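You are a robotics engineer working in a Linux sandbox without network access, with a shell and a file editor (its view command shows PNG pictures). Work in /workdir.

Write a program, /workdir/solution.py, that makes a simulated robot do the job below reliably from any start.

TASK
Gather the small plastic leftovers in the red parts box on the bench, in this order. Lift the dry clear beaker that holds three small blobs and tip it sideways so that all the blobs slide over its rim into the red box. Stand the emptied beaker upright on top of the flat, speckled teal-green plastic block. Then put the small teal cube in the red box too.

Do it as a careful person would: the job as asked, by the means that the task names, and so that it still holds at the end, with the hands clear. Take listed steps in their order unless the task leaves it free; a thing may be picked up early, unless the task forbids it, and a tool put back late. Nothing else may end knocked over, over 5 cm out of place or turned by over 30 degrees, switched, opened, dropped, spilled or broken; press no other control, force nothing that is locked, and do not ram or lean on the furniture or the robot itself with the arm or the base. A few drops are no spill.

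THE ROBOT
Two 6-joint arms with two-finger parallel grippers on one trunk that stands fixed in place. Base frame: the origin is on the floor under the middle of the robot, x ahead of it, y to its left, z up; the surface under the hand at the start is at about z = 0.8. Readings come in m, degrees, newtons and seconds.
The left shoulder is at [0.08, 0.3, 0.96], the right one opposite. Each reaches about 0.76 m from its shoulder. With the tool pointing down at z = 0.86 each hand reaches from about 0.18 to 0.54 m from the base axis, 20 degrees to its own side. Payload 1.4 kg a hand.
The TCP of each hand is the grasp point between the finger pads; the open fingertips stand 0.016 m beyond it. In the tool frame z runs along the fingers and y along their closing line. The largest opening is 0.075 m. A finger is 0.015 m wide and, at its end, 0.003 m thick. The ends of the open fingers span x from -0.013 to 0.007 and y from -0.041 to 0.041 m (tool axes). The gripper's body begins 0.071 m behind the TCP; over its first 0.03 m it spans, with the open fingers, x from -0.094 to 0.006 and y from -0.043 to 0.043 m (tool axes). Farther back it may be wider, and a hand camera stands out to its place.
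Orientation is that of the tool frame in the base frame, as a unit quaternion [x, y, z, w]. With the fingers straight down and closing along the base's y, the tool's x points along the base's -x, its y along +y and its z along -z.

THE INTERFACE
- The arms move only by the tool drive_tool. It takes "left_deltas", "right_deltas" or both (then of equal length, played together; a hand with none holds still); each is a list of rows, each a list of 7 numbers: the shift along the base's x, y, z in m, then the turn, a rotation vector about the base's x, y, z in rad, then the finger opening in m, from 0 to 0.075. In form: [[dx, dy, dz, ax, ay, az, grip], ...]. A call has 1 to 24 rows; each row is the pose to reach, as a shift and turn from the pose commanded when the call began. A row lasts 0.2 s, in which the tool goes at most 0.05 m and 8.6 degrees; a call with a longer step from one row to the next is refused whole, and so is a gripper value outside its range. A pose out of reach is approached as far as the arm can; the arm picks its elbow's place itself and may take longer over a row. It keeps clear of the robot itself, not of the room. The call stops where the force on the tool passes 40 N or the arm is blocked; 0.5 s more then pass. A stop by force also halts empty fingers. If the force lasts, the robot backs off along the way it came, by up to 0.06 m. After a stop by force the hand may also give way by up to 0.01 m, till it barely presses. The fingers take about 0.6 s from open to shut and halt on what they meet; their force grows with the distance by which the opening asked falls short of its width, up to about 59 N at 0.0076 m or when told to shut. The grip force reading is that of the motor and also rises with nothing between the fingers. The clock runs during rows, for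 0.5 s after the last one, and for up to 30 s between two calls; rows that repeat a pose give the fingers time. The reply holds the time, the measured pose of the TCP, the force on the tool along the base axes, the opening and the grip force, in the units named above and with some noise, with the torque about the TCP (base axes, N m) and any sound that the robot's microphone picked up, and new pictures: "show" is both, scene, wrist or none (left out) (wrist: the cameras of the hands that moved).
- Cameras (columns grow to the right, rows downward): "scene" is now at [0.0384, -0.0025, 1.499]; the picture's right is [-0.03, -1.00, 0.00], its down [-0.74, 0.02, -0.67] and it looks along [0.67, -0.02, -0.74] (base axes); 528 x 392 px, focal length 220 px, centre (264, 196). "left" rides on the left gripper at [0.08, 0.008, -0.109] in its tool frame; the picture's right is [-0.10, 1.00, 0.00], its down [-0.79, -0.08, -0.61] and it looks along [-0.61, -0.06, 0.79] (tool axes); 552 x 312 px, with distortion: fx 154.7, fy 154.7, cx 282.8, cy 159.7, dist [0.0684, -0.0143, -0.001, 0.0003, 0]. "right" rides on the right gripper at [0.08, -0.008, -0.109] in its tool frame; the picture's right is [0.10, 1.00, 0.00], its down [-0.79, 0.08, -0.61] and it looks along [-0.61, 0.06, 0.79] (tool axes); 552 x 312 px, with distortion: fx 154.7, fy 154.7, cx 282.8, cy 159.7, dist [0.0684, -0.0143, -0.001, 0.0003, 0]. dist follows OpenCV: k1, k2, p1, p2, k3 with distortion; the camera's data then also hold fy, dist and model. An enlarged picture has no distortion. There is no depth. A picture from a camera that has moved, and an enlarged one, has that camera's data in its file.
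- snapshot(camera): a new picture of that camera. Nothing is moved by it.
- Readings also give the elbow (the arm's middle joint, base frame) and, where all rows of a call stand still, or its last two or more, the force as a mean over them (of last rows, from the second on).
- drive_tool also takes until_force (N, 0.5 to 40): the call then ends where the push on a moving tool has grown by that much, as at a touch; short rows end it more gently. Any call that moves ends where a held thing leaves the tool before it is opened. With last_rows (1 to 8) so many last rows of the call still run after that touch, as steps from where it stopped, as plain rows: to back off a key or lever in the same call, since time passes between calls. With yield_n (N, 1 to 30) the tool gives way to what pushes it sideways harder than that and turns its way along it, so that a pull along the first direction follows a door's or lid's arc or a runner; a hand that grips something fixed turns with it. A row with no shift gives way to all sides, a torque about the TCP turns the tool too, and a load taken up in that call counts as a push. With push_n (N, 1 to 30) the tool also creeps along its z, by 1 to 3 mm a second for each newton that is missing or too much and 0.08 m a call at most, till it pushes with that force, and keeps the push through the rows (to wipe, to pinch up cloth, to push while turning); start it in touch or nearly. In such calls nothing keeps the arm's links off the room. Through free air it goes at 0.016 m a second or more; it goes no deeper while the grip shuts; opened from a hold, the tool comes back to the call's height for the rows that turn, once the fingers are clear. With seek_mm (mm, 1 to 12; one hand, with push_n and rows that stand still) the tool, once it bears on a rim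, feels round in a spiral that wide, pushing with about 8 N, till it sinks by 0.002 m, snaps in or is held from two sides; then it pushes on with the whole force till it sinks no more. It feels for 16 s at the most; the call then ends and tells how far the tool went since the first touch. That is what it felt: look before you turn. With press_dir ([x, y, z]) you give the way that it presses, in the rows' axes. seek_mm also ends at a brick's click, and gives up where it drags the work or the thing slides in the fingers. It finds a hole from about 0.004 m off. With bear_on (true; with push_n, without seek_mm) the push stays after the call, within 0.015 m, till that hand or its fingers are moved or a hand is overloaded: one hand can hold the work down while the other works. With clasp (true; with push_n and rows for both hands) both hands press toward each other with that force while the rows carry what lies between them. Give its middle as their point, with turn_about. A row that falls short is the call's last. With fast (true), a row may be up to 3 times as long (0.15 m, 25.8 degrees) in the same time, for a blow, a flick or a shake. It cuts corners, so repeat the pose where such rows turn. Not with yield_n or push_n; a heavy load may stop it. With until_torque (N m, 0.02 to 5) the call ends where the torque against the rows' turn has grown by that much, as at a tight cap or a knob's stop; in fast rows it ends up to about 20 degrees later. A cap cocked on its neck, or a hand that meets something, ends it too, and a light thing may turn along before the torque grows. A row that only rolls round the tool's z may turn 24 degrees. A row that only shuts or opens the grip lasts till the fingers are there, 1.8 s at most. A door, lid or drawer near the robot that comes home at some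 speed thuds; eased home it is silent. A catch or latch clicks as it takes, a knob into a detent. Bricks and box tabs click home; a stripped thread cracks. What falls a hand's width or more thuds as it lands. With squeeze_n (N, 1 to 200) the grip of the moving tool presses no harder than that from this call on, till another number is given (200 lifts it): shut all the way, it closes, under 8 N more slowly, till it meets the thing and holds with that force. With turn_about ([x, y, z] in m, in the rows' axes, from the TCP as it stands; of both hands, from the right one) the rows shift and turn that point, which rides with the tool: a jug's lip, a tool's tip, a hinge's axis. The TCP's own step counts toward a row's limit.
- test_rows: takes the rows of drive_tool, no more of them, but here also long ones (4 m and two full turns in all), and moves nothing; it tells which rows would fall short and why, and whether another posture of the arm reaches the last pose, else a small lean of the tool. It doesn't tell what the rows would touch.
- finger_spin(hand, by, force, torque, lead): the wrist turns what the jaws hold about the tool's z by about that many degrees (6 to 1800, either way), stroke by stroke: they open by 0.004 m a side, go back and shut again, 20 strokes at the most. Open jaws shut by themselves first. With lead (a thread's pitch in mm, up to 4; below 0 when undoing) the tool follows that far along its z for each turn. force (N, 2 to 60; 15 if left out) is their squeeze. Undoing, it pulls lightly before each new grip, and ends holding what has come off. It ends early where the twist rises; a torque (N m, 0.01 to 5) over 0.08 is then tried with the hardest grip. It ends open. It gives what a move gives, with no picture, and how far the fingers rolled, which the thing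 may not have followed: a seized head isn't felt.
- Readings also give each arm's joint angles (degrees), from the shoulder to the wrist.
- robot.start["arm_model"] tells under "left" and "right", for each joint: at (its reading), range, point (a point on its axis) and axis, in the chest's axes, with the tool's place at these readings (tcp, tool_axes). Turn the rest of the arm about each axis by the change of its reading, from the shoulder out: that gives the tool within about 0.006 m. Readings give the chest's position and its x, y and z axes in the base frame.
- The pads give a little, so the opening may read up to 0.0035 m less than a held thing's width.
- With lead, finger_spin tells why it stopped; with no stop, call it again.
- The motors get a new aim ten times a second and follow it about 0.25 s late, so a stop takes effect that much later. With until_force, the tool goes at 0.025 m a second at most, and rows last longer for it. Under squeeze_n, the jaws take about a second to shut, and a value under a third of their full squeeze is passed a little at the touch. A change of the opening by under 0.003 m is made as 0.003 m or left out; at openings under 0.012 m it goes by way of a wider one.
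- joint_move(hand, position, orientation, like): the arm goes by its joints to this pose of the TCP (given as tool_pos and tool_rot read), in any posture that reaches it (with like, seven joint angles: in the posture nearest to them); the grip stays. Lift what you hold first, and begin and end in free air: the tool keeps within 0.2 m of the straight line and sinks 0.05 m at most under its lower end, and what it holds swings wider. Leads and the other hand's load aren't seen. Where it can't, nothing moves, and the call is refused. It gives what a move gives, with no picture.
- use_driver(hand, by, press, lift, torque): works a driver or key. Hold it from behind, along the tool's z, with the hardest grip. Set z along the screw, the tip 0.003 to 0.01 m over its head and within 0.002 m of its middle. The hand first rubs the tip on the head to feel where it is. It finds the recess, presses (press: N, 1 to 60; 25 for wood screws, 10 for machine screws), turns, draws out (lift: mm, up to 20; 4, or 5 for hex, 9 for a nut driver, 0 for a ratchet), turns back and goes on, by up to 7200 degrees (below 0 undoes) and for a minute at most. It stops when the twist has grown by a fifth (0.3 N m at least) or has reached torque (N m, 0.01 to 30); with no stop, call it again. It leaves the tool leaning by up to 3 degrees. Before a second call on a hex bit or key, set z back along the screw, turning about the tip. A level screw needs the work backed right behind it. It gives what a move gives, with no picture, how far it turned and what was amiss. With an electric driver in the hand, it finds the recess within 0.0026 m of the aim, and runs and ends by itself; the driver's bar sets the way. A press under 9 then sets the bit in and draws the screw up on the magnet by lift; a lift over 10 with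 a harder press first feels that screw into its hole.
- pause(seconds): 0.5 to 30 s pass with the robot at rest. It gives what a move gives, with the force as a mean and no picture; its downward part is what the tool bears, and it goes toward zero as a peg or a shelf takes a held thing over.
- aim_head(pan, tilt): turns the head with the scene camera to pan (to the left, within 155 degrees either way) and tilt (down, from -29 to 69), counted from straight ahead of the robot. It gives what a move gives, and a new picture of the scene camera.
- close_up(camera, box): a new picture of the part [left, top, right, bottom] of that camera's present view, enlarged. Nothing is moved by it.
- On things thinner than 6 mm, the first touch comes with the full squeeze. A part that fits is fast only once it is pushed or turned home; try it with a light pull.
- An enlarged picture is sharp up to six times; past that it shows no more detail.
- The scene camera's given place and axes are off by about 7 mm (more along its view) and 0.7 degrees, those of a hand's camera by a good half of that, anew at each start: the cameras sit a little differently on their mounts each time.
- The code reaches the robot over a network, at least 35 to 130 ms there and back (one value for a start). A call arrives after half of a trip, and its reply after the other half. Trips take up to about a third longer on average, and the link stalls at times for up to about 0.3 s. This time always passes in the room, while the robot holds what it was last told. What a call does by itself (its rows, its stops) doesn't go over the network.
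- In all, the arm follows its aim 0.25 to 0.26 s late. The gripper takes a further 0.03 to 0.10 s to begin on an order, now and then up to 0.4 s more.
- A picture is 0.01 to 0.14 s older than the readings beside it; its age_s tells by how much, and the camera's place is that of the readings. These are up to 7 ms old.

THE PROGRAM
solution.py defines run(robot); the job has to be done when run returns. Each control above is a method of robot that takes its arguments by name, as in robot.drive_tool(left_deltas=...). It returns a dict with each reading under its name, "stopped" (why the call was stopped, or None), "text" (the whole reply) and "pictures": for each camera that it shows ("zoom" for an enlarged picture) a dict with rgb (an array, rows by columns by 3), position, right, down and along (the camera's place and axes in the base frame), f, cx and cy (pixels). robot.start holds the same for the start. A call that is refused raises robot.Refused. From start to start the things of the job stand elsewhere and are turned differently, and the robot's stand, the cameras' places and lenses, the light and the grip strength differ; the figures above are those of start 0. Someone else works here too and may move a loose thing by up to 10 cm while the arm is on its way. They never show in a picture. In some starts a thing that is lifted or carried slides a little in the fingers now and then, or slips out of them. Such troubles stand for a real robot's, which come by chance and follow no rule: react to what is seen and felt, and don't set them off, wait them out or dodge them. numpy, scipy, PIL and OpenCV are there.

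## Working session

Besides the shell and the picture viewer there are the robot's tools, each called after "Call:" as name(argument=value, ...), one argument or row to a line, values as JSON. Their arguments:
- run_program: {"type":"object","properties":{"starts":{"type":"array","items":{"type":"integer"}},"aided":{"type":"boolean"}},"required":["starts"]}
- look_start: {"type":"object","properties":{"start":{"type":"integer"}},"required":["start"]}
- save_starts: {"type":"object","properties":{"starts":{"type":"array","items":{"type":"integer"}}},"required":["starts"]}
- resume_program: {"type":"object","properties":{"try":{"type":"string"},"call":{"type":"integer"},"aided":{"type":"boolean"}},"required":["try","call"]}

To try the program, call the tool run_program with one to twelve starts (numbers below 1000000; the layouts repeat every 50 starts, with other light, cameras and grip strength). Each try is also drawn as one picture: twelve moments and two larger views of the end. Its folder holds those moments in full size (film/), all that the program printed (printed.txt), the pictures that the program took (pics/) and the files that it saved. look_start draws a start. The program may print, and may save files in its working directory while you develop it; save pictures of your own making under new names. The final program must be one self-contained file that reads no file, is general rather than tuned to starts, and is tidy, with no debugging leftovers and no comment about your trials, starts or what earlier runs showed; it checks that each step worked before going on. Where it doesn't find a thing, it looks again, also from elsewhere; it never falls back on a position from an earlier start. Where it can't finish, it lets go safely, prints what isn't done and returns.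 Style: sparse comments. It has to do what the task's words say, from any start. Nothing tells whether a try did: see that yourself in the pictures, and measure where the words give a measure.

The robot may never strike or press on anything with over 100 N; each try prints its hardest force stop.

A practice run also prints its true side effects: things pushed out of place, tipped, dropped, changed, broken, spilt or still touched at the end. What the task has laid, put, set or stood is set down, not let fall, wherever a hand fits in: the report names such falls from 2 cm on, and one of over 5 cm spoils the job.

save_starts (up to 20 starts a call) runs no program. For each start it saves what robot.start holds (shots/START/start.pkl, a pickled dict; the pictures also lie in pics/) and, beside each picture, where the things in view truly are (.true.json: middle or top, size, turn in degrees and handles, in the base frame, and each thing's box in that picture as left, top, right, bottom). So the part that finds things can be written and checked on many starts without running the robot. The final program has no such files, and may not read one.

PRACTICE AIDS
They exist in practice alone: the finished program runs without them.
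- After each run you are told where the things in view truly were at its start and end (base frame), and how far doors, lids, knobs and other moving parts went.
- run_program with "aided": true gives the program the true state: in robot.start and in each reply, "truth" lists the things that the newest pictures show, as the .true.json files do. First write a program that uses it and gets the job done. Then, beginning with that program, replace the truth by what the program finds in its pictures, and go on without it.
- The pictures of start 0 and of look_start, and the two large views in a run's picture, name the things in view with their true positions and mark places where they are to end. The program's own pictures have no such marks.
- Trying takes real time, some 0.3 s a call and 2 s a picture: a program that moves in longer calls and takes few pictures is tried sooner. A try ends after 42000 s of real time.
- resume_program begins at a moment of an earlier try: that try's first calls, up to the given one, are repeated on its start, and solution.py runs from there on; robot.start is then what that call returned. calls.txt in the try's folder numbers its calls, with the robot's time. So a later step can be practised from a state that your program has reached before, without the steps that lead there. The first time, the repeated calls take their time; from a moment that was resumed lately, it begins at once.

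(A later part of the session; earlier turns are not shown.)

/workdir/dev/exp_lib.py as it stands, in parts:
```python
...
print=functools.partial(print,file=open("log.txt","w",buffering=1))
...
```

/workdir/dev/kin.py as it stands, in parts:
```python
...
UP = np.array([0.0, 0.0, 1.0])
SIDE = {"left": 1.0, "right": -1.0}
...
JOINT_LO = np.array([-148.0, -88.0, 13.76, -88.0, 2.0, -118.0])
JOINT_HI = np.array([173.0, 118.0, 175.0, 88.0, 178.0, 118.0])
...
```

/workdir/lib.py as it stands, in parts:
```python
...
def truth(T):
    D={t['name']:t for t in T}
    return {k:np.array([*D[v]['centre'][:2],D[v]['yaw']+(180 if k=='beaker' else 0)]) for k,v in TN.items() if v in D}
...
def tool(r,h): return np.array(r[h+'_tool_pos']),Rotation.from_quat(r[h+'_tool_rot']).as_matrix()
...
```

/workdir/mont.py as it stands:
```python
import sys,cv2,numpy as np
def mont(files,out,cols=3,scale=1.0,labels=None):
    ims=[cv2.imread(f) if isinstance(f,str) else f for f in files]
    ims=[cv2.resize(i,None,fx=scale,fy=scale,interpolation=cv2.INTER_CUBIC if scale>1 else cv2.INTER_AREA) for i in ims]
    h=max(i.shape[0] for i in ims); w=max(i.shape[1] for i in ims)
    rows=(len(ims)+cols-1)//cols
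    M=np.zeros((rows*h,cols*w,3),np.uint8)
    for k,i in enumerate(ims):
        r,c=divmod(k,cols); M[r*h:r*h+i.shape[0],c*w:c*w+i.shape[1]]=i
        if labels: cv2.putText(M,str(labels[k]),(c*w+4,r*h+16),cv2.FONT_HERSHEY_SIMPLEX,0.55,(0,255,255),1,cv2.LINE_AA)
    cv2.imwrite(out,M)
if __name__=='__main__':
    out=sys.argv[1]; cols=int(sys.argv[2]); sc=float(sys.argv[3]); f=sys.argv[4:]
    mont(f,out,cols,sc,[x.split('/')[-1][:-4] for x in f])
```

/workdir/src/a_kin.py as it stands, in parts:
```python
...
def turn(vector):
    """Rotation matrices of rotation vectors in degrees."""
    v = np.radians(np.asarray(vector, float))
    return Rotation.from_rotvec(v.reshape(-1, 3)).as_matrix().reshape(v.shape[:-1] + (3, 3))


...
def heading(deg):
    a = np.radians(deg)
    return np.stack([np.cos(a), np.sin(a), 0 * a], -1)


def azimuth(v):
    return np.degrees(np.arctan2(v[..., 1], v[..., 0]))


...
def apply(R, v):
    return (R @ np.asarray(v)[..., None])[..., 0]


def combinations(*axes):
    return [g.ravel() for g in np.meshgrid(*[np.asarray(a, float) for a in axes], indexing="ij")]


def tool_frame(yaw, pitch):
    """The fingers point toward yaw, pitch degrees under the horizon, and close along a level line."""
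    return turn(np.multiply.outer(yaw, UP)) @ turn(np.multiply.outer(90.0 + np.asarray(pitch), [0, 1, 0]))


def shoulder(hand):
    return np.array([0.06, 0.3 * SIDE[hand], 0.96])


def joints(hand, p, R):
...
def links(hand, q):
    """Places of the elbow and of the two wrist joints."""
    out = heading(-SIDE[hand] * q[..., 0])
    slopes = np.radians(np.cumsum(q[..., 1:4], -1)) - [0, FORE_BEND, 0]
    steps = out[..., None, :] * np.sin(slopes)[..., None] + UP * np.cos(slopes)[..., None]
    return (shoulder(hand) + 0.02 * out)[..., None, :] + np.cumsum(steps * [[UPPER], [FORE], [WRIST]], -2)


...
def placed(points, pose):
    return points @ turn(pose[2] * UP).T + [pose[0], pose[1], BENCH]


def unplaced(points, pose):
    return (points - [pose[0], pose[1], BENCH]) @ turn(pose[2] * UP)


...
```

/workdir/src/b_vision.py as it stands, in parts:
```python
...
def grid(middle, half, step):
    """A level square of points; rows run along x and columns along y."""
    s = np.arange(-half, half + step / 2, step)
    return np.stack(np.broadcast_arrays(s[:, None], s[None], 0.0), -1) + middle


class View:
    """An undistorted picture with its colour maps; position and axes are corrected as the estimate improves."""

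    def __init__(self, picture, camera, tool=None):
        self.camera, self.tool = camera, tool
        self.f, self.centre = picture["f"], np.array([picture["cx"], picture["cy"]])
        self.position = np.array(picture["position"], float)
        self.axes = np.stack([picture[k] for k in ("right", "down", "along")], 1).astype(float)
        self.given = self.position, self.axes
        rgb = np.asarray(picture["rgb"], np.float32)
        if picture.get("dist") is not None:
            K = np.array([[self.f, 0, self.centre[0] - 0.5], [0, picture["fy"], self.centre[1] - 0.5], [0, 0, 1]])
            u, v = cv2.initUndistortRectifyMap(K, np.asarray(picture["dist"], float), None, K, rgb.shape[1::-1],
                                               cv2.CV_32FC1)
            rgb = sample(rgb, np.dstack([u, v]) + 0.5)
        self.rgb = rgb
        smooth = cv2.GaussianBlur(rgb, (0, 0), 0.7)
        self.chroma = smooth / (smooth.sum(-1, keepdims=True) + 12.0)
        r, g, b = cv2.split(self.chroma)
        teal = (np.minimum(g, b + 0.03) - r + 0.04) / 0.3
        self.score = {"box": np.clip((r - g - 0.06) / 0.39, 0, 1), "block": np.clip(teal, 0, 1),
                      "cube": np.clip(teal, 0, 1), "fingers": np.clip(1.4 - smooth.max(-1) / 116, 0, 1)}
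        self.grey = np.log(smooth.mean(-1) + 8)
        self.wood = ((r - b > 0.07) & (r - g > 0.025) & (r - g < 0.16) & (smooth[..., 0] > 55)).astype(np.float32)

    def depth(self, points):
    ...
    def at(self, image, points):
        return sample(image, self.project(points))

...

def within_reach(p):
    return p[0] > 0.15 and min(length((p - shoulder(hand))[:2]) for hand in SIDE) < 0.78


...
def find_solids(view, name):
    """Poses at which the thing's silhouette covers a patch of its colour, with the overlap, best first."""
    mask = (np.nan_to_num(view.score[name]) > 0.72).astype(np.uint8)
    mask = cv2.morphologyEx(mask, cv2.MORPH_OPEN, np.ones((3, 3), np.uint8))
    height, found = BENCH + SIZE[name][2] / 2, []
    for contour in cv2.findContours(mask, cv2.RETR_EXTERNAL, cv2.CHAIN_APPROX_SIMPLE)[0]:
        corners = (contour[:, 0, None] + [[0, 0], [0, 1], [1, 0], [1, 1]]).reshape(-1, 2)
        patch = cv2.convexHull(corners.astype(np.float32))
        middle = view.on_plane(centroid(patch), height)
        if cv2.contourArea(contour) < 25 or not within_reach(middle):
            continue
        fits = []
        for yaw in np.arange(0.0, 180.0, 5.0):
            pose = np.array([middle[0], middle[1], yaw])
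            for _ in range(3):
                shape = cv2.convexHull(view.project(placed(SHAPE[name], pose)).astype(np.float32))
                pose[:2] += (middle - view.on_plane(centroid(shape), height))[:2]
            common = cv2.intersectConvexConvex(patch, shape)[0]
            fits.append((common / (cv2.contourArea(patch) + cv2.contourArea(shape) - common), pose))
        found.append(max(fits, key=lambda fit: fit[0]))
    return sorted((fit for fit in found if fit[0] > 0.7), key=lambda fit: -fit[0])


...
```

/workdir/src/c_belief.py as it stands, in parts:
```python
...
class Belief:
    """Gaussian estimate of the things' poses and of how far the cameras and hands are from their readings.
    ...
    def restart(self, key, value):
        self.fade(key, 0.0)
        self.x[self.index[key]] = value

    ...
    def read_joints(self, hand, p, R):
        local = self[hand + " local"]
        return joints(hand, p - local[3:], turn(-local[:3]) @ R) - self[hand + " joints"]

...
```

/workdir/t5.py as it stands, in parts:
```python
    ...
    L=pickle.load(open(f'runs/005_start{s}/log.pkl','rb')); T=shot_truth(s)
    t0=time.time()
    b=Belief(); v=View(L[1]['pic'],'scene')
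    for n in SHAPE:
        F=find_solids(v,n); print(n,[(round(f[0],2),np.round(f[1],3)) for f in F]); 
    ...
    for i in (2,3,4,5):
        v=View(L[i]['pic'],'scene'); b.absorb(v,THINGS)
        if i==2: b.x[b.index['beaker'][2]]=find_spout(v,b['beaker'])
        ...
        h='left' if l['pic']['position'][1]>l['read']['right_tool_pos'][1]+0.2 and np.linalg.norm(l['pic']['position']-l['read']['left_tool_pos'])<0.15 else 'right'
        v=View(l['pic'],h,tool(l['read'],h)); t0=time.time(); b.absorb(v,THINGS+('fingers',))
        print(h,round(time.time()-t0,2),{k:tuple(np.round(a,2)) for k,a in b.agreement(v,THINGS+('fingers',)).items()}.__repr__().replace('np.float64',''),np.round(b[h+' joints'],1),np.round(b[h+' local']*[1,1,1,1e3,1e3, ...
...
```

```bash
cd /workdir && python - <<'E'
s=open('src/b_vision.py').read()
s=s.replace('''    def __init__(self, picture, camera, tool=None):''','''    def __init__(self, picture, camera, tool=None, gains=1.0):''')
s=s.replace('''np.asarray(picture["rgb"], np.float32)''','''(np.asarray(picture["rgb"]) * gains).astype(np.float32)''')
s=s.replace('''        teal = (np.minimum(g, b + 0.03) - r + 0.04) / 0.3
        self.score = {"box": np.clip((r - g - 0.06) / 0.39, 0, 1), "block": np.clip(teal, 0, 1),
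                      "cube": np.clip(teal, 0, 1), "fingers": np.clip(1.4 - smooth.max(-1) / 116, 0, 1)}
''','''        teal = np.clip((np.minimum(g, b) - r + 0.02) / 0.2, 0, 1)
        self.score = {"box": np.clip((r - g - 0.08) / 0.34, 0, 1), "block": teal, "cube": teal,
                      "fingers": np.clip(1.4 - smooth.max(-1) / 116, 0, 1)}
''')
s=s.replace('''        self.wood = ((r - b > 0.07) & (r - g > 0.025) & (r - g < 0.16) & (smooth[..., 0] > 55)).astype(np.float32)
''','''        self.wood = ((r - b > 0.08) & (r - g > 0.02) & (r - g < 0.14) & (smooth[..., 0] > 50)).astype(np.float32)
''')
s=s.replace('''def within_reach(p):''','''def white_balance(picture):
    """Gains for red, green and blue that give the bench its usual colour."""
    view = View(picture, None)
    seen = view.at(view.chroma, grid([0.52, 0.0, BENCH], 0.25, 0.005) * [1, 2, 1]).reshape(-1, 3)
    seen = seen[(seen[:, 0] - seen[:, 2] > 0.05) & (seen[:, 0] - seen[:, 1] < 0.2) & (seen[:, 0] > seen[:, 1])]
    if len(seen) < 200:
        return np.ones(3)
    gains = np.array([0.395, 0.334, 0.242]) / np.median(seen, 0)
    return gains / gains.mean()


def within_reach(p):''')
s=s.replace("view.score[name]) > 0.72","view.score[name]) > 0.55")
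open('src/b_vision.py','w').write(s)
s=open('t5.py').read()
s=s.replace("    t0=time.time()\n","    t0=time.time(); st=pickle.load(open(f'shots/{s}/start.pkl','rb')); G={c:white_balance(st['pictures'][c]) for c in ('scene','left','right')}; print(G)\n",1)
s=s.replace("'scene')\n    for n","'scene',None,G['scene'])\n    for n").replace("'scene'); b.absorb","'scene',None,G['scene']); b.absorb").replace("tool(l['read'],h))","tool(l['read'],h),G[h])")
open('t5.py','w').write(s)
E
export OMP_NUM_THREADS=1 OPENBLAS_NUM_THREADS=1; python t5.py 2>&1 | cut -c1-260
```

```text
{'scene': array([1.0156, 0.9945, 0.99  ]), 'left': array([1.0045, 1.002 , 0.9935]), 'right': array([0.9881, 1.0096, 1.0023])}
box [(0.98, array([  0.53 ,  -0.138, 170.   ]))]
block [(0.92, array([  0.42 ,   0.134, 160.   ]))]
cube [(0.86, array([ 0.331, -0.12 , 55.   ]))]
[(np.float32(0.39), array([0.604, 0.042]), np.float64(116.25))]
0.7213582992553711
{'box': array([ 0.4, -2.2, -0.1]), 'block': array([ 3.2, -1.9, -0.6]), 'cube': array([ 2.3, -1.2,  0.8]), 'beaker': array([   3.7,   -3.7, -127. ])}
{'box': array([-1.9, -1.9, -0.1]), 'block': array([ 0.9, -1. , -0.6]), 'cube': array([-0.1, -1.1,  0.6]), 'beaker': array([ 1.5, -3.1,  5. ])} [-0.0524  0.4482  0.0268  0.0017  0.0003  0.0028]
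left 0.13 {'box': ((0.97), (0.0), (39.0)), 'block': ((1.0), (0.0), (35.0)), 'cube': ((1.0), (0.0), (16.0)), 'beaker': ((0.21), (0.0), (42.0)), 'fingers': ((0.83), (0.0), (42.0))} [-0.  -2.2  0.9 -3.1 -0.9  1.1] [-0.1 -0.1  0.  -0.6  0.3 -1. ]
left 0.11 {'box': ((0.96), (0.0), (45.0)), 'block': ((1.0), (0.0), (49.0)), 'beaker': ((0.26), (0.0), (42.0)), 'fingers': ((1.0), (0.0), (42.0))} [ 0.5 -2.   0.7 -3.2 -0.5  1.6] [-0.   0.   0.  -1.4 -0.4  0.1]
left 0.08 {'box': ((1.0), (0.0), (53.0)), 'cube': ((1.0), (0.0), (17.0)), 'beaker': ((0.67), (0.0), (42.0)), 'fingers': ((0.74), (0.0), (42.0))} [ 0.5 -0.8  0.2 -3.8 -0.6  1.4] [-0.1 -0.  -0.1 -1.2 -0.3 -1.6]
left 0.09 {'box': ((1.0), (0.0), (44.0)), 'block': ((0.68), (0.0), (38.0)), 'cube': ((1.0), (0.0), (20.0)), 'beaker': ((0.55), (0.0), (42.0)), 'fingers': ((0.88), (0.0), (42.0))} [ 0.5 -0.7  0.2 -3.9 -0.4  1.3] [ 0.2  0.   0.  -1.8  0.1 -1.2]
left 0.11 {'box': ((0.8), (0.0), (65.0)), 'cube': ((0.81), (0.0), (27.0)), 'beaker': ((0.76), (0.0), (42.0)), 'fingers': ((0.88), (0.0), (42.0))} [ 0.6 -0.  -0.4 -3.9 -0.6  1.3] [-0.1  0.1 -0.1 -2.2  0.8 -2.6]
left 0.1 {'box': ((0.97), (0.0), (58.0)), 'cube': ((1.0), (0.0), (28.0)), 'beaker': ((0.67), (0.0), (42.0)), 'fingers': ((0.55), (0.0), (42.0))} [ 0.6 -0.1 -0.3 -3.9 -0.5  1.4] [-0.1  0.1  0.1  0.4  0.6 -0.9]
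left 0.08 {'box': ((0.98), (0.0), (41.0)), 'block': ((1.0), (0.0), (31.0)), 'cube': ((0.95), (0.0), (21.0)), 'beaker': ((0.02), (0.0), (42.0)), 'fingers': ((0.67), (0.0), (42.0))} [ 0.6 -0.1 -0.3 -3.8 -0.6  1.4] [-0.1  0.  -0.2  1.2 -0.9 -0.4]
left 0.08 {'box': ((0.97), (0.0), (32.0)), 'block': ((0.79), (0.0), (47.0)), 'cube': ((1.0), (0.0), (13.0)), 'beaker': ((0.1), (0.0), (42.0)), 'fingers': ((0.62), (0.0), (42.0))} [ 0.6 -0.3 -0.2 -3.9 -0.5  1.3] [ 0.1 -0.   0.   0.6 -1.5 -1. ]
right 0.12 {'box': ((1.0), (0.0), (58.0)), 'block': ((0.91), (0.0), (47.0)), 'cube': ((0.2), (0.2), (5.0)), 'beaker': ((0.02), (0.0), (42.0)), 'fingers': ((0.98), (0.0), (42.0))} [-0.7  1.5 -0.6  0.1  1.6  2.4] [ 0.   0.1 -0.   0.9 -0.5  0.1]
right 0.09 {'box': ((1.0), (0.0), (54.0)), 'block': ((1.0), (0.0), (33.0)), 'cube': ((0.96), (0.0), (23.0)), 'beaker': ((0.07), (0.0), (42.0)), 'fingers': ((0.79), (0.0), (42.0))} [-1.2  0.8 -0.4  0.8  1.2  2.1] [ 0.1  0.1  0.1  2.3 -3.   0.5]
{'box': array([  7.7, -11.7,  -0.8]), 'block': array([13.4, -9.5, -1.3]), 'cube': array([ 8.9, -8.6, -0.5]), 'beaker': array([ 13.3, -13.9,   5.1])} [-0.0134  0.2392 -0.6429  0.0101 -0.0041  0.0015] [-0.0824 -0.3505 -0.2069 -0.0008  0.0026  0.0029]
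{'scene': array([1.0275, 1.0015, 0.971 ]), 'left': array([1.0112, 0.9988, 0.99  ]), 'right': array([0.9957, 0.9998, 1.0045])}
box [(0.98, array([ 0.617, -0.041, 90.   ]))]
block [(0.95, array([ 0.426,  0.116, 35.   ]))]
cube [(0.86, array([ 0.47 , -0.113, 20.   ])), (0.74, array([ 0.578, -0.072, 75.   ]))]
[(np.float32(0.27), array([0.623, 0.119]), np.float64(65.25)), (np.float32(0.06), array([0.865, 0.209]), np.float64(0.0))]
0.6822159290313721
{'box': array([-4.9,  8.1,  0.7]), 'block': array([-3.7,  6.6,  0. ]), 'cube': array([-3. ,  7.2, -0.2]), 'beaker': array([ -2.1,   8.1, 166. ])}
{'box': array([-5.4,  7.2,  0.7]), 'block': array([-4.8,  6.1,  0.1]), 'cube': array([-3.7,  6.1,  0.4]), 'beaker': array([-2.9,  7.7,  1. ])} [-0.0186  0.457  -0.0324  0.0012  0.0001  0.0056]
left 0.12 {'box': ((1.0), (0.0), (33.0)), 'block': ((0.92), (0.0), (39.0)), 'cube': ((1.0), (0.0), (10.0)), 'beaker': ((0.26), (0.0), (42.0)), 'fingers': ((0.88), (0.0), (42.0))} [-0.1 -1.3  0.8  0.3  1.5 -0.4] [ 0.  -0.1  0.  -0.5  0.  -0.4]
left 0.12 {'box': ((1.0), (0.0), (40.0)), 'block': ((1.0), (0.0), (45.0)), 'cube': ((1.0), (0.0), (12.0)), 'beaker': ((0.52), (0.0), (42.0)), 'fingers': ((0.5), (0.0), (42.0))} [-0.1 -0.9  1.  -0.1  1.4 -0.6] [ 0.2 -0.1 -0.  -0.4  0.5 -1.2]
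left 0.12 {'box': ((0.96), (0.0), (48.0)), 'block': ((1.0), (0.0), (26.0)), 'cube': ((0.88), (0.0), (17.0)), 'beaker': ((0.43), (0.0), (42.0)), 'fingers': ((0.9), (0.0), (42.0))} [ 0.1 -1.1  1.   0.2  1.5 -0.3] [-0.  -0.  -0.1 -0.  -0.3 -0.5]
left 0.09 {'box': ((0.97), (0.0), (32.0)), 'block': ((1.0), (0.0), (39.0)), 'cube': ((1.0), (0.0), (10.0)), 'beaker': ((0.02), (0.0), (42.0)), 'fingers': ((0.71), (0.0), (42.0))} [ 0.2 -1.   0.9  0.2  1.6 -0.3] [-0.  -0.1  0.1  1.   1.  -0. ]
left 0.13 {'box': ((1.0), (0.0), (55.0)), 'block': ((1.0), (0.0), (51.0)), 'cube': ((0.81), (0.0), (21.0)), 'beaker': ((0.07), (0.0), (42.0)), 'fingers': ((0.98), (0.0), (42.0))} [ 0.2 -0.6  0.7  0.2  1.6 -0.4] [ 0.1  0.1 -0.1 -0.1 -0.5 -1. ]
left 0.07 {'box': ((1.0), (0.0), (52.0)), 'cube': ((0.92), (0.0), (12.0)), 'beaker': ((0.66), (0.0), (38.0)), 'fingers': ((0.95), (0.0), (42.0))} [ 0.4 -0.1  0.3  0.2  1.7 -0.4] [ 0.3  0.  -0.2 -1.9 -0.6 -1.2]
left 0.09 {'box': ((0.97), (0.02), (62.0)), 'block': ((0.89), (0.0), (9.0)), 'cube': ((1.0), (0.0), (14.0)), 'beaker': ((0.81), (0.0), (42.0)), 'fingers': ((0.93), (0.0), (42.0))} [ 0.4 -0.   0.2  0.2  1.7 -0.4] [ 0.2 -0.   0.2 -0.1 -0.6 -0.8]
left 0.09 {'box': ((0.96), (0.02), (48.0)), 'block': ((1.0), (0.0), (29.0)), 'cube': ((0.86), (0.0), (14.0)), 'beaker': ((0.52), (0.0), (42.0)), 'fingers': ((0.93), (0.0), (42.0))} [ 0.4  0.1  0.2  0.1  1.6 -0.5] [-0.2 -0.1  0.   1.   0.7 -0.5]
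right 0.13 {'box': ((0.98), (0.0), (41.0)), 'block': ((0.89), (0.0), (47.0)), 'cube': ((1.0), (0.0), (20.0)), 'beaker': ((0.12), (0.0), (42.0)), 'fingers': ((0.98), (0.0), (42.0))} [-0.3  2.9  0.5  0.   0.3 -3. ] [-0.   0.   0.   1.2 -0.4 -0.4]
right 0.08 {'box': ((1.0), (0.0), (59.0)), 'block': ((0.76), (0.0), (42.0)), 'beaker': ((0.0), (0.0), (42.0)), 'fingers': ((0.83), (0.0), (42.0))} [-0.4  1.1  0.7  1.9  1.1 -2.9] [-0.3 -0.1 -0.2  1.3 -1.6  0.8]
{'box': array([-4.6, -3.5, -0.1]), 'block': array([-2.1, -1.8, -0.5]), 'cube': array([-4. , -2.9, -0.4]), 'beaker': array([ 0.2, -3.1,  1.1])} [-0.0128  0.5577 -0.7922  0.0027 -0.0031  0.0075] [-0.0682 -0.6652 -0.3883  0.0015  0.0015 -0.0053]
{'scene': array([0.9851, 1.0081, 1.0068]), 'left': array([1.012 , 1.0052, 0.9828]), 'right': array([1.0375, 0.9997, 0.9628])}
box [(0.98, array([  0.524,  -0.141, 170.   ]))]
block [(0.96, array([  0.427,   0.052, 105.   ]))]
cube [(0.92, array([ 0.348, -0.163, 70.   ]))]
[(np.float32(0.37), array([0.633, 0.066]), np.float64(90.5)), (np.float32(0.08), array([0.805, 0.146]), np.float64(0.0))]
0.6784145832061768
{'box': array([-13.2,  -9.6,  -0.7]), 'block': array([-10.1,  -9.2,  -0.2]), 'cube': array([-11.9,  -8.8,  -1.7]), 'beaker': array([-11.1, -11.9, -43. ])}
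{'box': array([-14.2,  -9.2,  -0.7]), 'block': array([-11.1,  -8.5,  -0.3]), 'cube': array([-12.9,  -8.3,  -1.4]), 'beaker': array([-12.1, -11.3,   2. ])} [ 0.0856 -0.1095 -0.0165 -0.001  -0.0002  0.0035]
left 0.12 {'box': ((1.0), (0.0), (36.0)), 'block': ((0.91), (0.0), (34.0)), 'cube': ((1.0), (0.0), (14.0)), 'beaker': ((0.33), (0.0), (42.0)), 'fingers': ((0.88), (0.0), (42.0))} [ 0.5 -0.   1.2  0.4 -0.6 -3.8] [ 0.  -0.  -0.  -0.4 -0.4 -0.4]
left 0.09 {'box': ((1.0), (0.0), (42.0)), 'block': ((1.0), (0.0), (56.0)), 'cube': ((1.0), (0.0), (14.0)), 'beaker': ((0.19), (0.0), (42.0)), 'fingers': ((0.57), (0.0), (42.0))} [ 0.4  0.2  0.9  0.8 -0.7 -4. ] [ 0.2 -0.  -0.1  0.2 -0.2 -0.3]
left 0.09 {'box': ((0.98), (0.0), (44.0)), 'block': ((1.0), (0.0), (38.0)), 'cube': ((0.93), (0.0), (14.0)), 'beaker': ((0.69), (0.0), (42.0)), 'fingers': ((0.6), (0.0), (42.0))} [ 0.7 -0.3  1.1  1.2 -0.2 -3.7] [ 0.2 -0.1  0.  -1.2 -0.8 -0. ]
left 0.09 {'box': ((0.84), (0.02), (62.0)), 'block': ((1.0), (0.0), (51.0)), 'cube': ((1.0), (0.0), (14.0)), 'beaker': ((0.75), (0.0), (24.0)), 'fingers': ((0.74), (0.0), (42.0))} [ 0.7 -0.1  1.1  1.  -0.  -3.5] [ 0.3 -0.2  0.2 -0.1 -0.1 -1.2]
left 0.09 {'box': ((0.94), (0.02), (51.0)), 'block': ((0.94), (0.0), (33.0)), 'cube': ((1.0), (0.0), (12.0)), 'beaker': ((0.6), (0.0), (42.0)), 'fingers': ((0.98), (0.0), (42.0))} [ 0.6  0.1  0.8  1.1 -0.1 -3.7] [ 0.3 -0.   0.1 -1.1 -0.4 -0.8]
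left 0.09 {'box': ((1.0), (0.0), (36.0)), 'block': ((1.0), (0.0), (43.0)), 'cube': ((1.0), (0.0), (15.0)), 'beaker': ((0.12), (0.0), (42.0)), 'fingers': ((0.76), (0.0), (42.0))} [ 0.6  0.2  0.7  1.1 -0.1 -3.9] [ 0.2 -0.2 -0.   0.7 -0.7  0.2]
left 0.15 {'box': ((1.0), (0.0), (63.0)), 'block': ((0.98), (0.01), (87.0)), 'cube': ((0.8), (0.0), (5.0)), 'beaker': ((0.21), (0.0), (42.0)), 'fingers': ((0.93), (0.0), (42.0))} [ 0.6  0.2  0.6  1.2 -0.1 -3.8] [ 0.   0.1  0.1  0.9 -0.6  0.8]
left 0.09 {'box': ((0.87), (0.0), (31.0)), 'block': ((1.0), (0.0), (32.0)), 'cube': ((1.0), (0.0), (10.0)), 'beaker': ((0.21), (0.0), (42.0)), 'fingers': ((0.69), (0.0), (42.0))} [ 0.7  0.1  0.7  1.4 -0.1 -3.7] [-0.2  0.3 -0.2  3.  -1.9  0.7]
right 0.12 {'box': ((0.93), (0.0), (69.0)), 'block': ((1.0), (0.0), (51.0)), 'beaker': ((0.12), (0.0), (42.0)), 'fingers': ((0.95), (0.0), (42.0))} [ 1.2 -0.3  0.8  0.2  1.4 -0.2] [-0.1 -0.1 -0.1 -1.9  0.9 -0.1]
right 0.12 {'box': ((0.97), (0.0), (71.0)), 'block': ((1.0), (0.0), (46.0)), 'beaker': ((0.02), (0.0), (42.0)), 'fingers': ((0.95), (0.0), (42.0))} [ 0.8 -0.8  1.   0.3  0.5 -0.8] [-0.1 -0.3  0.  -1.8  1.8  1.5]
{'box': array([-6.9, -0.5,  0. ]), 'block': array([-6.5, -0.9,  0.5]), 'cube': array([-5.6, -2. , -0.4]), 'beaker': array([-7.3, -0.9,  2. ])} [ 0.1478 -0.1606  0.782   0.0031  0.0012  0.0038] [ 0.1604 -0.1571 -0.1609  0.0001  0.0012 -0.0019]
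```

View /workdir/v/a.png

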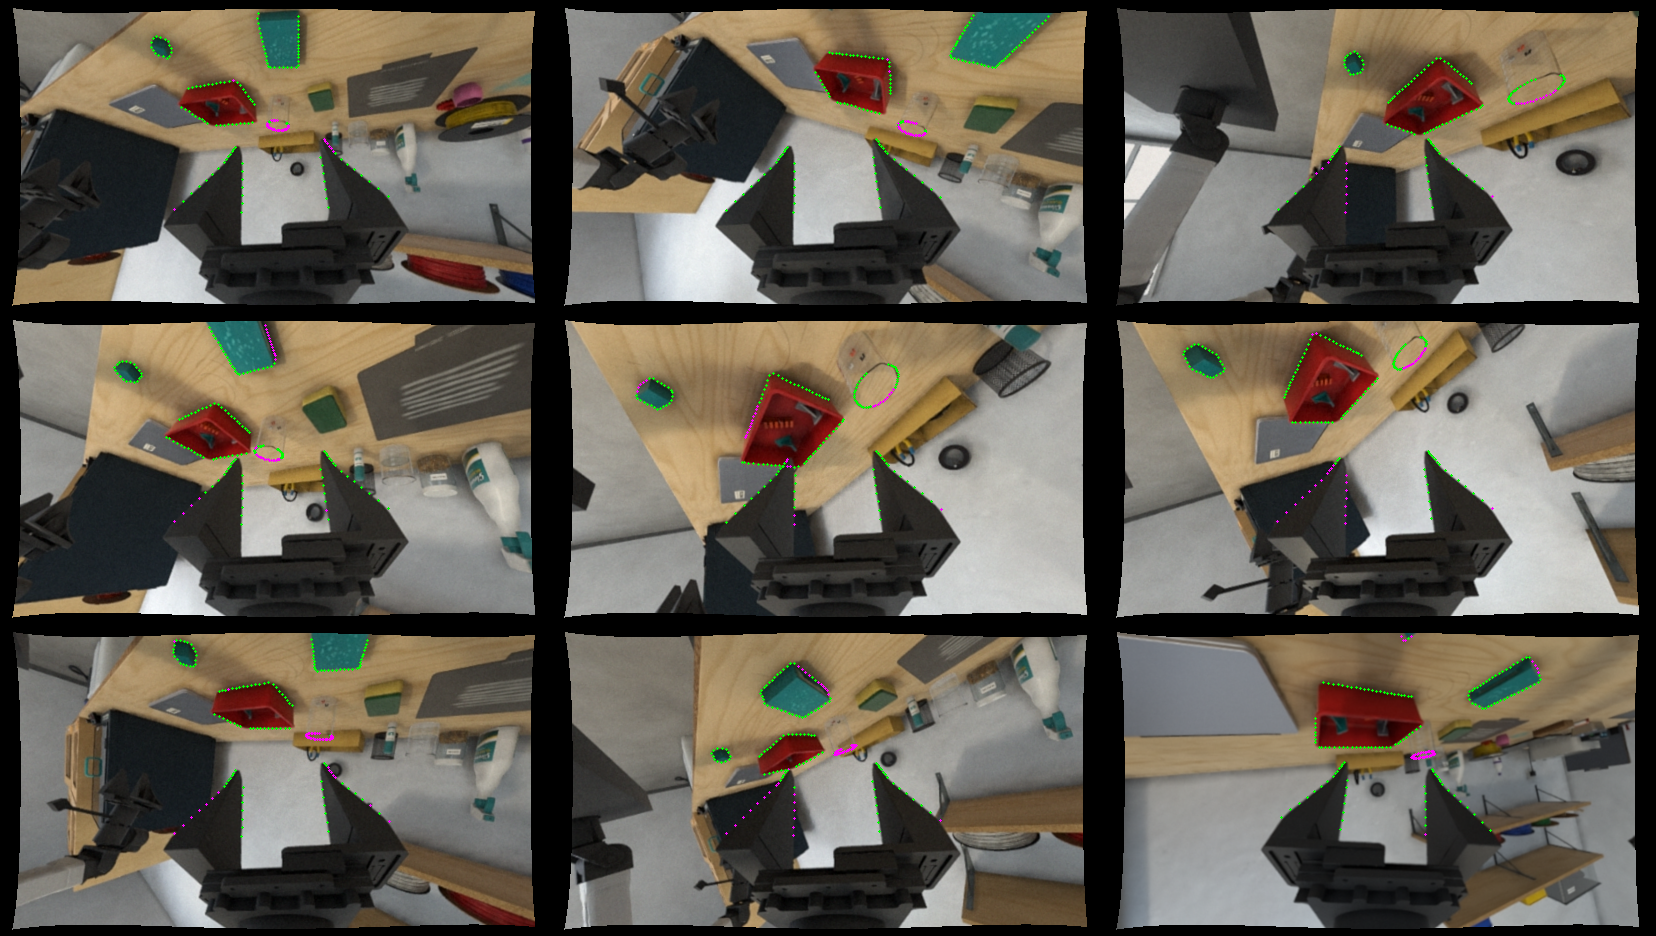

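```bash
cd /workdir && cat > src/d_plan.py <<'E'


# ---------------------------------------------------------------- planning

CELL = 0.0025
MAP = grid([0.5, 0.0, BENCH], 0.6, CELL)
LEVELS = (0.012, 0.025, 0.038, 0.06, 0.095, 0.12)
INNER = np.array([0.064, 0.089])
GRIP_AT = np.array([-0.002, 0.0, 0.066])
TIP_ANGLE = 116.0


def gripper_spheres(opening):
    """Rows of x, y, z and radius in the tool frame that cover the fingers, the body and the camera."""
    spheres = [[0.088, 0, -0.118, 0.02], [0.055, 0, -0.138, 0.018], [0.02, 0, -0.148, 0.018],
               [-0.044, 0, -0.125, 0.038], [-0.044, 0, -0.166, 0.038]]
    for s in (-1, 1):
        spheres += [[x, s * 0.022, -0.088, 0.024] for x in (-0.016, -0.072)]
        for z, flare, count in ((0.013, 0.001, 2), (0.0, 0.003, 2), (-0.015, 0.006, 3), (-0.032, 0.013, 3),
                                (-0.05, 0.021, 4), (-0.068, 0.034, 4)):
            spheres += [[x, s * (opening / 2 + flare), z, 0.003] for x in np.linspace(0.004, 0.95 * z - 0.024, count)]
    return np.array(spheres)


def beaker_spheres(pitch):
    ring = (RADIUS - 0.002) * heading(np.arange(0, 360, 30))
    points = np.concatenate([ring + z * UP for z in (0.003, 0.048, 0.092)])
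    return np.c_[(points - GRIP_AT) @ tool_frame(0.0, pitch), np.full(len(points), 0.003)]


def footprint(pose, size, margin=0.0):
    return np.all(np.abs(unplaced(MAP, pose)[..., :2]) < np.asarray(size[:2]) / 2 + margin, -1)


class Room:
    """Distances to the bench and to a map of the heights that stand on it."""

    def __init__(self, heights):
        self.fields = [(top, CELL * cv2.distanceTransform((heights <= low + 1e-6).astype(np.uint8), cv2.DIST_L2, 5))
                       for low, top in zip((0.004,) + LEVELS, LEVELS) if heights.max() > low + 1e-6]

    def distance(self, points):
        cell = np.clip(np.rint((points[..., :2] - MAP[0, 0, :2]) / CELL).astype(int), 0, len(MAP) - 1)
        height = points[..., 2] - BENCH
        nearest = height
        for top, field in self.fields:
            nearest = np.minimum(nearest, np.hypot(field[cell[..., 0], cell[..., 1]], np.maximum(height - top, 0)))
        return nearest

    def clearance(self, hand, p, R, spheres):
        points = p[..., None, :] + spheres[:, :3] @ np.swapaxes(R, -1, -2)
        arm = np.array([[0, 1, 0], [0, 0.5, 0.5], [0.25, 0.75, 0], [0.5, 0.5, 0]]) @ links(hand, joints(hand, p, R))
        return np.minimum((self.distance(points) - spheres[:, 3]).min(-1), self.distance(arm).min(-1) - 0.045)


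def shortfall(value, least, good):
    """Cost of a margin: nothing above good, 4 at least, and prohibitive below it."""
    return 4 * (np.maximum(good - value, 0) / (good - least)) ** 2 + 1000 * (value < least)


def strain(belief, hand, p, R):
    q = belief.read_joints(hand, p, R)
    room = np.minimum(q - JOINT_LO, JOINT_HI - q)
    return (shortfall(room[..., :5].min(-1), 3, 12) + shortfall(room[..., 5], 1.5, 3)
            + shortfall(np.minimum(q[..., 2], joints(hand, p, R)[..., 2]), 30, 60))


def cheapest(cost, extra, count=400):
    """Index and cost of the best candidate; extra prices only the most promising ones."""
    order = np.argsort(cost)[:count]
    total = cost[order] + extra(order)
    return order[total.argmin()], total.min()


def stand_off(p, yaw):
    return p - 0.062 * heading(yaw) + 0.028 * UP


def plan_grasp(belief, room, hand, pitch, foot, spout=None):
    """Cost and yaw of the hand that closes round a beaker at foot, or sets it down there."""
    yaw = azimuth(foot - shoulder(hand)) + np.arange(-80.0, 81.0, 4.0)
    p = foot + apply(turn(np.outer(yaw, UP)), GRIP_AT)
    path = np.stack([p, (p + stand_off(p, yaw)) / 2, stand_off(p, yaw), stand_off(p, yaw) + 0.06 * UP])
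    R = np.broadcast_to(tool_frame(yaw, pitch), path.shape + (3,))
    cost = strain(belief, hand, path, R).max(0) + ((yaw - yaw.mean()) / 40) ** 2
    cost += shortfall(room.clearance(hand, path, R, gripper_spheres(OPEN)).min(0), 0.007, 0.025)
    if spout is not None:
        cost += shortfall(np.abs((spout - yaw) % 180 - 90), 22, 38)
    return cost.min(), yaw[cost.argmin()]


def tipped(lip, yaw, way, pitch, angle):
    """Tool pose that holds the beaker tipped by angle toward way (counted from the fingers' yaw) over the lip."""
    beaker = turn(np.multiply.outer(yaw, UP)) @ turn(np.asarray(angle)[..., None] * heading(way + 90))
    return lip + apply(beaker, GRIP_AT - RADIUS * heading(way) - RIM * UP), beaker @ tool_frame(0.0, pitch)


def plan_pour(belief, room, hand, pitch, angle):
    """Cost, lip point, yaw and way of a pour that lands well inside the box and passes clear of the lower finger."""
    box = belief["box"]
    radial = azimuth(np.append(box[:2], 0) - shoulder(hand))
    ahead = np.arange(-10.0, 51.0, 10.0)
    x, y, z, yaw, way = combinations(np.linspace(-0.04, 0.04, 5), np.linspace(-0.06, 0.06, 7),
                                     np.arange(0.085, 0.16, 0.018), radial + np.arange(-90, 91, 10),
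                                     np.r_[90 - ahead, ahead - 90])
    flight = 0.055 * heading(yaw + way - box[2])[:, :2]
    margin = (INNER - np.maximum(np.abs(np.c_[x, y]), np.abs(np.c_[x, y] + flight))).min(1)
    keep = margin > 0.012
    lip, yaw, way, z = placed(np.c_[x, y, z][keep], box), yaw[keep], way[keep], z[keep]
    cost = shortfall(margin[keep], 0.012, 0.045) + ((z - 0.085) / 0.04) ** 2 + 3 * ((np.abs(way) - 50) / 40) ** 2
    p, R = map(np.stack, zip(*[tipped(lip, yaw, way, pitch, a) for a in (75, 95, angle)]))
    cost += strain(belief, hand, p, R).max(0)
    spheres = np.r_[gripper_spheres(OPEN), beaker_spheres(pitch)]
    i, cost = cheapest(cost, lambda i: shortfall(room.clearance(hand, p[:, i], R[:, i], spheres).min(0), 0.012, 0.028),
                       1500)
    return cost, lip[i], yaw[i], way[i]
E
cat > t7.py <<'E'
from lib import *
def heights(T,th,without=()):
    H=np.zeros(MAP.shape[:2],np.float32)
    for t in th:
        if t['name']=='sponge': H[footprint([*t['centre'][:2],0],(0.1,0.07))]=0.035
        if t['name']=='laptop': H[footprint([*t['centre'][:2],0],(0.22,0.31))]=0.035
    for n in SHAPE:
        if n not in without: H[footprint(T[n],SIZE[n])]=SIZE[n][2]
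    H[footprint(T['box'],2*INNER)]=0.038
    return H
ang=float(sys.argv[1])
for s in range(0,40,2):
    th=json.load(open(f'shots/{s}/pics/000_scene.true.json'))['things']; T=truth(th); b=Belief()
    for n in THINGS: b.restart(n,T[n])
    room=Room(heights(T,th)); t0=time.time(); out=[]
    for h in SIDE:
        best=None
        for pitch in (20.,26.,32.,38.,46.,54.):
            g=plan_grasp(b,room,h,pitch,np.r_[T['beaker'][:2],BENCH],T['beaker'][2]); pl=plan_grasp(b,room,h,pitch,np.r_[T['block'][:2],BENCH+.022])
            if g[0]+pl[0]>=1000: continue
            po=plan_pour(b,room,h,pitch,ang); c=g[0]+pl[0]+po[0]
            if best is None or c<best[0]: best=(c,pitch,g,pl,po)
        if best is None: out.append(h[0]+' none'); continue
        c,pitch,g,pl,po=best; q=joints(h,*tipped(*po[1:],pitch,ang))
        out.append(f"{h[0]} {c:6.1f} p{pitch:.0f} g{g[0]:.1f}/{g[1]:.0f} pl{pl[0]:.1f} po{po[0]:.1f} z{po[1][2]:.3f} way{po[3]:.0f} q{np.round(q).astype(int)}")
    print(s,' | '.join(out),round(time.time()-t0,1))
E
export OMP_NUM_THREADS=1 OPENBLAS_NUM_THREADS=1; python t7.py 116 > v/o1 & python t7.py 126 > v/o2; wait; cat v/o1 v/o2
```

```text
0 l    1.7 p26 g0.5/-24 pl0.0 po1.2 z0.921 way-60 q[  48   57   72  -21  136 -114] | r    1.1 p32 g0.0/42 pl0.0 po1.1 z0.903 way40 q[  34   50   78    6  149 -103] 1.2
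2 l    1.9 p26 g0.9/-1 pl0.0 po1.0 z0.921 way60 q[ 35  56  74 -23  46 115] | r    1.3 p32 g0.7/1 pl0.0 po0.6 z0.903 way-40 q[  7  34 109 -19  38 113] 1.3
4 l    0.9 p38 g0.0/-27 pl0.0 po0.9 z0.921 way50 q[ 24  56  75 -17  27 114] | r    0.9 p38 g0.0/51 pl0.0 po0.9 z0.921 way-50 q[ 12  44  97 -26  26 113] 1.3
6 l    1.5 p38 g0.0/-20 pl0.0 po1.5 z0.921 way-50 q[  50   60   67  -13  152 -114] | r    2.2 p38 g0.9/10 pl0.0 po1.3 z0.921 way50 q[  38   48   89  -24  153 -114] 1.2
8 l    2.1 p26 g0.5/-27 pl0.0 po1.6 z0.921 way-60 q[  41   61   63  -17  135 -115] | r    2.1 p26 g1.0/20 pl0.0 po1.2 z0.921 way40 q[  37   44   83    1  136 -111] 0.9
10 l    5.4 p32 g0.0/-16 pl0.0 po5.4 z0.939 way-90 q[  33   74   58  -56   80 -110] | r none 0.4
12 l    5.1 p38 g0.0/-28 pl0.0 po5.1 z0.939 way-90 q[  39   76   56  -58   97 -113] | r    2.2 p32 g0.7/64 pl0.0 po1.5 z0.903 way-40 q[  4  53  75  -4  39 114] 1.3
14 l    1.5 p26 g0.5/-38 pl0.0 po1.0 z0.921 way-60 q[  57   57   71  -21  134 -115] | r    1.0 p32 g0.0/31 pl0.0 po1.0 z0.903 way40 q[ 32  30 113  -5 152 -98] 1.2
16 l    1.6 p26 g0.5/-24 pl0.0 po1.1 z0.921 way-60 q[  54   59   68  -20  134 -115] | r    2.2 p26 g1.1/19 pl0.0 po1.1 z0.903 way40 q[  29   30  111  -13  137 -110] 0.5
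18 l   10.0 p26 g0.5/-28 pl0.0 po9.5 z0.957 way90 q[ 38  73  54 -48  84 115] | r    0.8 p32 g0.0/25 pl0.0 po0.8 z0.921 way-50 q[ -3  57  65   5  25 100] 1.0
20 l    3.2 p26 g1.9/-33 pl0.0 po1.3 z0.921 way-60 q[  45   60   66  -19  135 -114] | r    1.0 p32 g0.0/40 pl0.0 po1.0 z0.903 way40 q[  33   52   77   -6  140 -115] 1.2
22 l    8.0 p26 g0.5/-22 pl0.0 po7.5 z0.939 way90 q[ 33  80  44 -45  83 115] | r    1.2 p32 g0.0/41 pl0.0 po1.2 z0.921 way-60 q[  1  62  65 -17  27 111] 1.3
24 l    2.6 p26 g0.5/-26 pl0.1 po2.0 z0.921 way-60 q[  53   61   63  -17  135 -115] | r    1.3 p32 g0.1/15 pl0.0 po1.2 z0.903 way40 q[  29   39  101  -15  142 -113] 0.8
26 l    2.7 p26 g0.5/-25 pl0.0 po2.2 z0.939 way-60 q[  50   56   68  -16  138 -113] | r    2.2 p32 g1.0/-5 pl0.0 po1.2 z0.903 way40 q[  30   49   82   -8  140 -115] 1.2
28 l   17.7 p26 g7.4/0 pl0.0 po10.3 z0.957 way90 q[ 36  78  45 -43  84 115] | r    3.5 p26 g2.7/26 pl0.0 po0.8 z0.903 way-50 q[  1  58  66  -5  41 110] 0.3
30 l    7.2 p38 g0.8/-3 pl0.0 po6.4 z0.939 way-90 q[  39   78   52  -56   96 -113] | r    1.0 p32 g0.0/37 pl0.0 po1.0 z0.921 way50 q[  23   56   70  -10  145 -112] 1.3
32 l 1018.3 p26 g1.1/-56 pl0.0 po1017.2 z0.957 way90 q[ 31  82  36 -39  85 115] | r    4.0 p32 g0.0/31 pl0.0 po4.0 z0.939 way80 q[  11   63   75  -54   71 -115] 0.9
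34 l    8.6 p26 g0.8/-26 pl0.0 po7.8 z0.939 way90 q[ 46  78  49 -47  88 114] | r    1.3 p32 g0.0/12 pl0.0 po1.2 z0.903 way40 q[  19   44   92  -11  142 -113] 0.9
36 l 2017.5 p38 g0.0/-26 pl0.0 po2017.5 z0.921 way-50 q[  43   86   14   21  159 -107] | r    3.5 p26 g0.5/27 pl0.0 po3.0 z0.939 way60 q[  22   56   70  -18  136 -114] 1.2
38 l    1.7 p26 g0.6/-19 pl0.0 po1.1 z0.921 way-60 q[  49   58   70  -21  134 -115] | r    1.3 p38 g0.0/41 pl0.0 po1.2 z0.921 way50 q[  36   42  100  -27  155 -112] 1.1
0 l    3.2 p26 g0.5/-24 pl0.0 po2.7 z0.921 way-50 q[  56   60   63    3  159 -107] | r    1.8 p32 g0.0/42 pl0.0 po1.8 z0.921 way40 q[ 37  57  65  24 165 -93] 1.2
2 l    3.2 p26 g0.9/-1 pl0.0 po2.4 z0.939 way-50 q[  56   60   61    0  155 -113] | r    1.7 p32 g0.7/1 pl0.0 po1.0 z0.921 way-40 q[ 4 43 90 11 15 94] 1.2
4 l    1.7 p26 g0.5/-27 pl0.4 po0.8 z0.921 way50 q[ 25  58  68  -7  26 114] | r    1.1 p32 g0.1/63 pl0.0 po1.0 z0.921 way-40 q[12 54 71 15 16 98] 1.3
6 l    2.8 p26 g0.9/-44 pl0.2 po1.7 z0.921 way-40 q[  53   52   72    6  153 -109] | r    3.1 p32 g1.4/14 pl0.0 po1.7 z0.921 way40 q[ 41  55  68  23 165 -93] 1.2
8 l    3.6 p26 g0.5/-27 pl0.0 po3.1 z0.921 way-50 q[  47   59   64   -1  157 -110] | r    3.0 p26 g1.0/20 pl0.0 po2.0 z0.921 way40 q[ 42  61  53  37 160 -88] 0.9
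10 l    7.7 p32 g0.0/-16 pl0.0 po7.7 z0.957 way-90 q[  30   78   53  -60   65 -113] | r none 0.4
12 l    6.8 p38 g0.0/-28 pl0.0 po6.8 z0.939 way-90 q[  36   83   49  -64   72 -113] | r    3.2 p26 g1.2/64 pl0.0 po1.9 z0.921 way-40 q[-2 51 72 28 20 87] 1.3
14 l    2.8 p26 g0.5/-38 pl0.0 po2.3 z0.939 way50 q[ 37  59  62  -2  26 114] | r    1.4 p32 g0.0/31 pl0.0 po1.4 z0.921 way40 q[  34   32  115  -20  159 -112] 1.2
16 l    3.3 p26 g0.5/-24 pl0.0 po2.8 z0.921 way50 q[ 34  58  68  -7  25 114] | r    3.1 p26 g1.1/19 pl0.0 po2.0 z0.921 way-40 q[ -5  21 126  -8  24 102] 0.5
18 l   12.9 p38 g1.0/-28 pl0.0 po11.9 z0.957 way90 q[ 43  82  45 -60 109 112] | r    1.6 p26 g0.5/25 pl0.0 po1.1 z0.921 way-50 q[ -4  56  72  -9  25 114] 0.9
20 l    4.4 p38 g0.0/-21 pl0.0 po4.4 z0.939 way-80 q[  28   68   76  -73   51 -112] | r    2.1 p26 g0.5/40 pl0.0 po1.6 z0.921 way50 q[  37   56   72   -7  156 -112] 1.2
22 l   11.4 p38 g0.0/-22 pl0.0 po11.4 z0.957 way90 q[ 36  83  44 -59 107 113] | r    2.5 p26 g0.5/41 pl0.0 po2.0 z0.921 way-50 q[  1  63  57   0  25 113] 1.3
24 l    4.6 p32 g0.0/-26 pl0.0 po4.6 z0.939 way-80 q[  37   69   72  -66   46 -115] | r    1.9 p32 g0.1/15 pl0.0 po1.8 z0.921 way40 q[  33   42   98  -13  159 -114] 0.8
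26 l    4.3 p26 g0.5/-25 pl0.0 po3.8 z0.921 way-50 q[  52   64   55    3  157 -111] | r    3.3 p32 g1.0/-5 pl0.0 po2.2 z0.939 way-40 q[ 5 51 71 22 15 94] 1.2
28 l   22.5 p26 g7.4/0 pl0.0 po15.1 z0.957 way100 q[ 38  85  40 -59 102 115] | r    3.8 p26 g2.7/26 pl0.0 po1.1 z0.921 way-50 q[ -1  61  62  -5  26 115] 0.3
30 l   10.5 p38 g0.8/-3 pl0.0 po9.7 z0.957 way-90 q[  35   78   54  -65   72 -112] | r    1.6 p26 g0.5/37 pl0.0 po1.1 z0.921 way50 q[  25   62   60   -4  154 -115] 1.3
32 l 1143.9 p26 g1.1/-56 pl0.0 po1142.8 z0.957 way90 q[ 33  86  31 -43  89 123] | r    6.0 p32 g0.0/31 pl0.0 po6.0 z0.939 way90 q[   9   77   58  -66   64 -112] 0.9
34 l   12.5 p26 g0.8/-26 pl0.0 po11.7 z0.957 way-100 q[  43   82   47  -63   76 -114] | r    2.4 p26 g0.5/12 pl0.0 po1.9 z0.921 way40 q[  20   51   76    2  151 -112] 0.9
36 l 2018.1 p38 g0.0/-26 pl0.0 po2018.1 z0.921 way-40 q[  43   87   14   23  167 -115] | r    5.9 p32 g0.0/31 pl0.0 po5.9 z0.939 way-90 q[ 17  76  62 -68 117 112] 1.2
38 l    2.5 p26 g0.6/-19 pl0.0 po2.0 z0.921 way-40 q[  56   57   64    9  152 -110] | r    3.0 p38 g0.0/41 pl0.0 po3.0 z0.921 way40 q[  35   60   65    9  169 -105] 1.1
```

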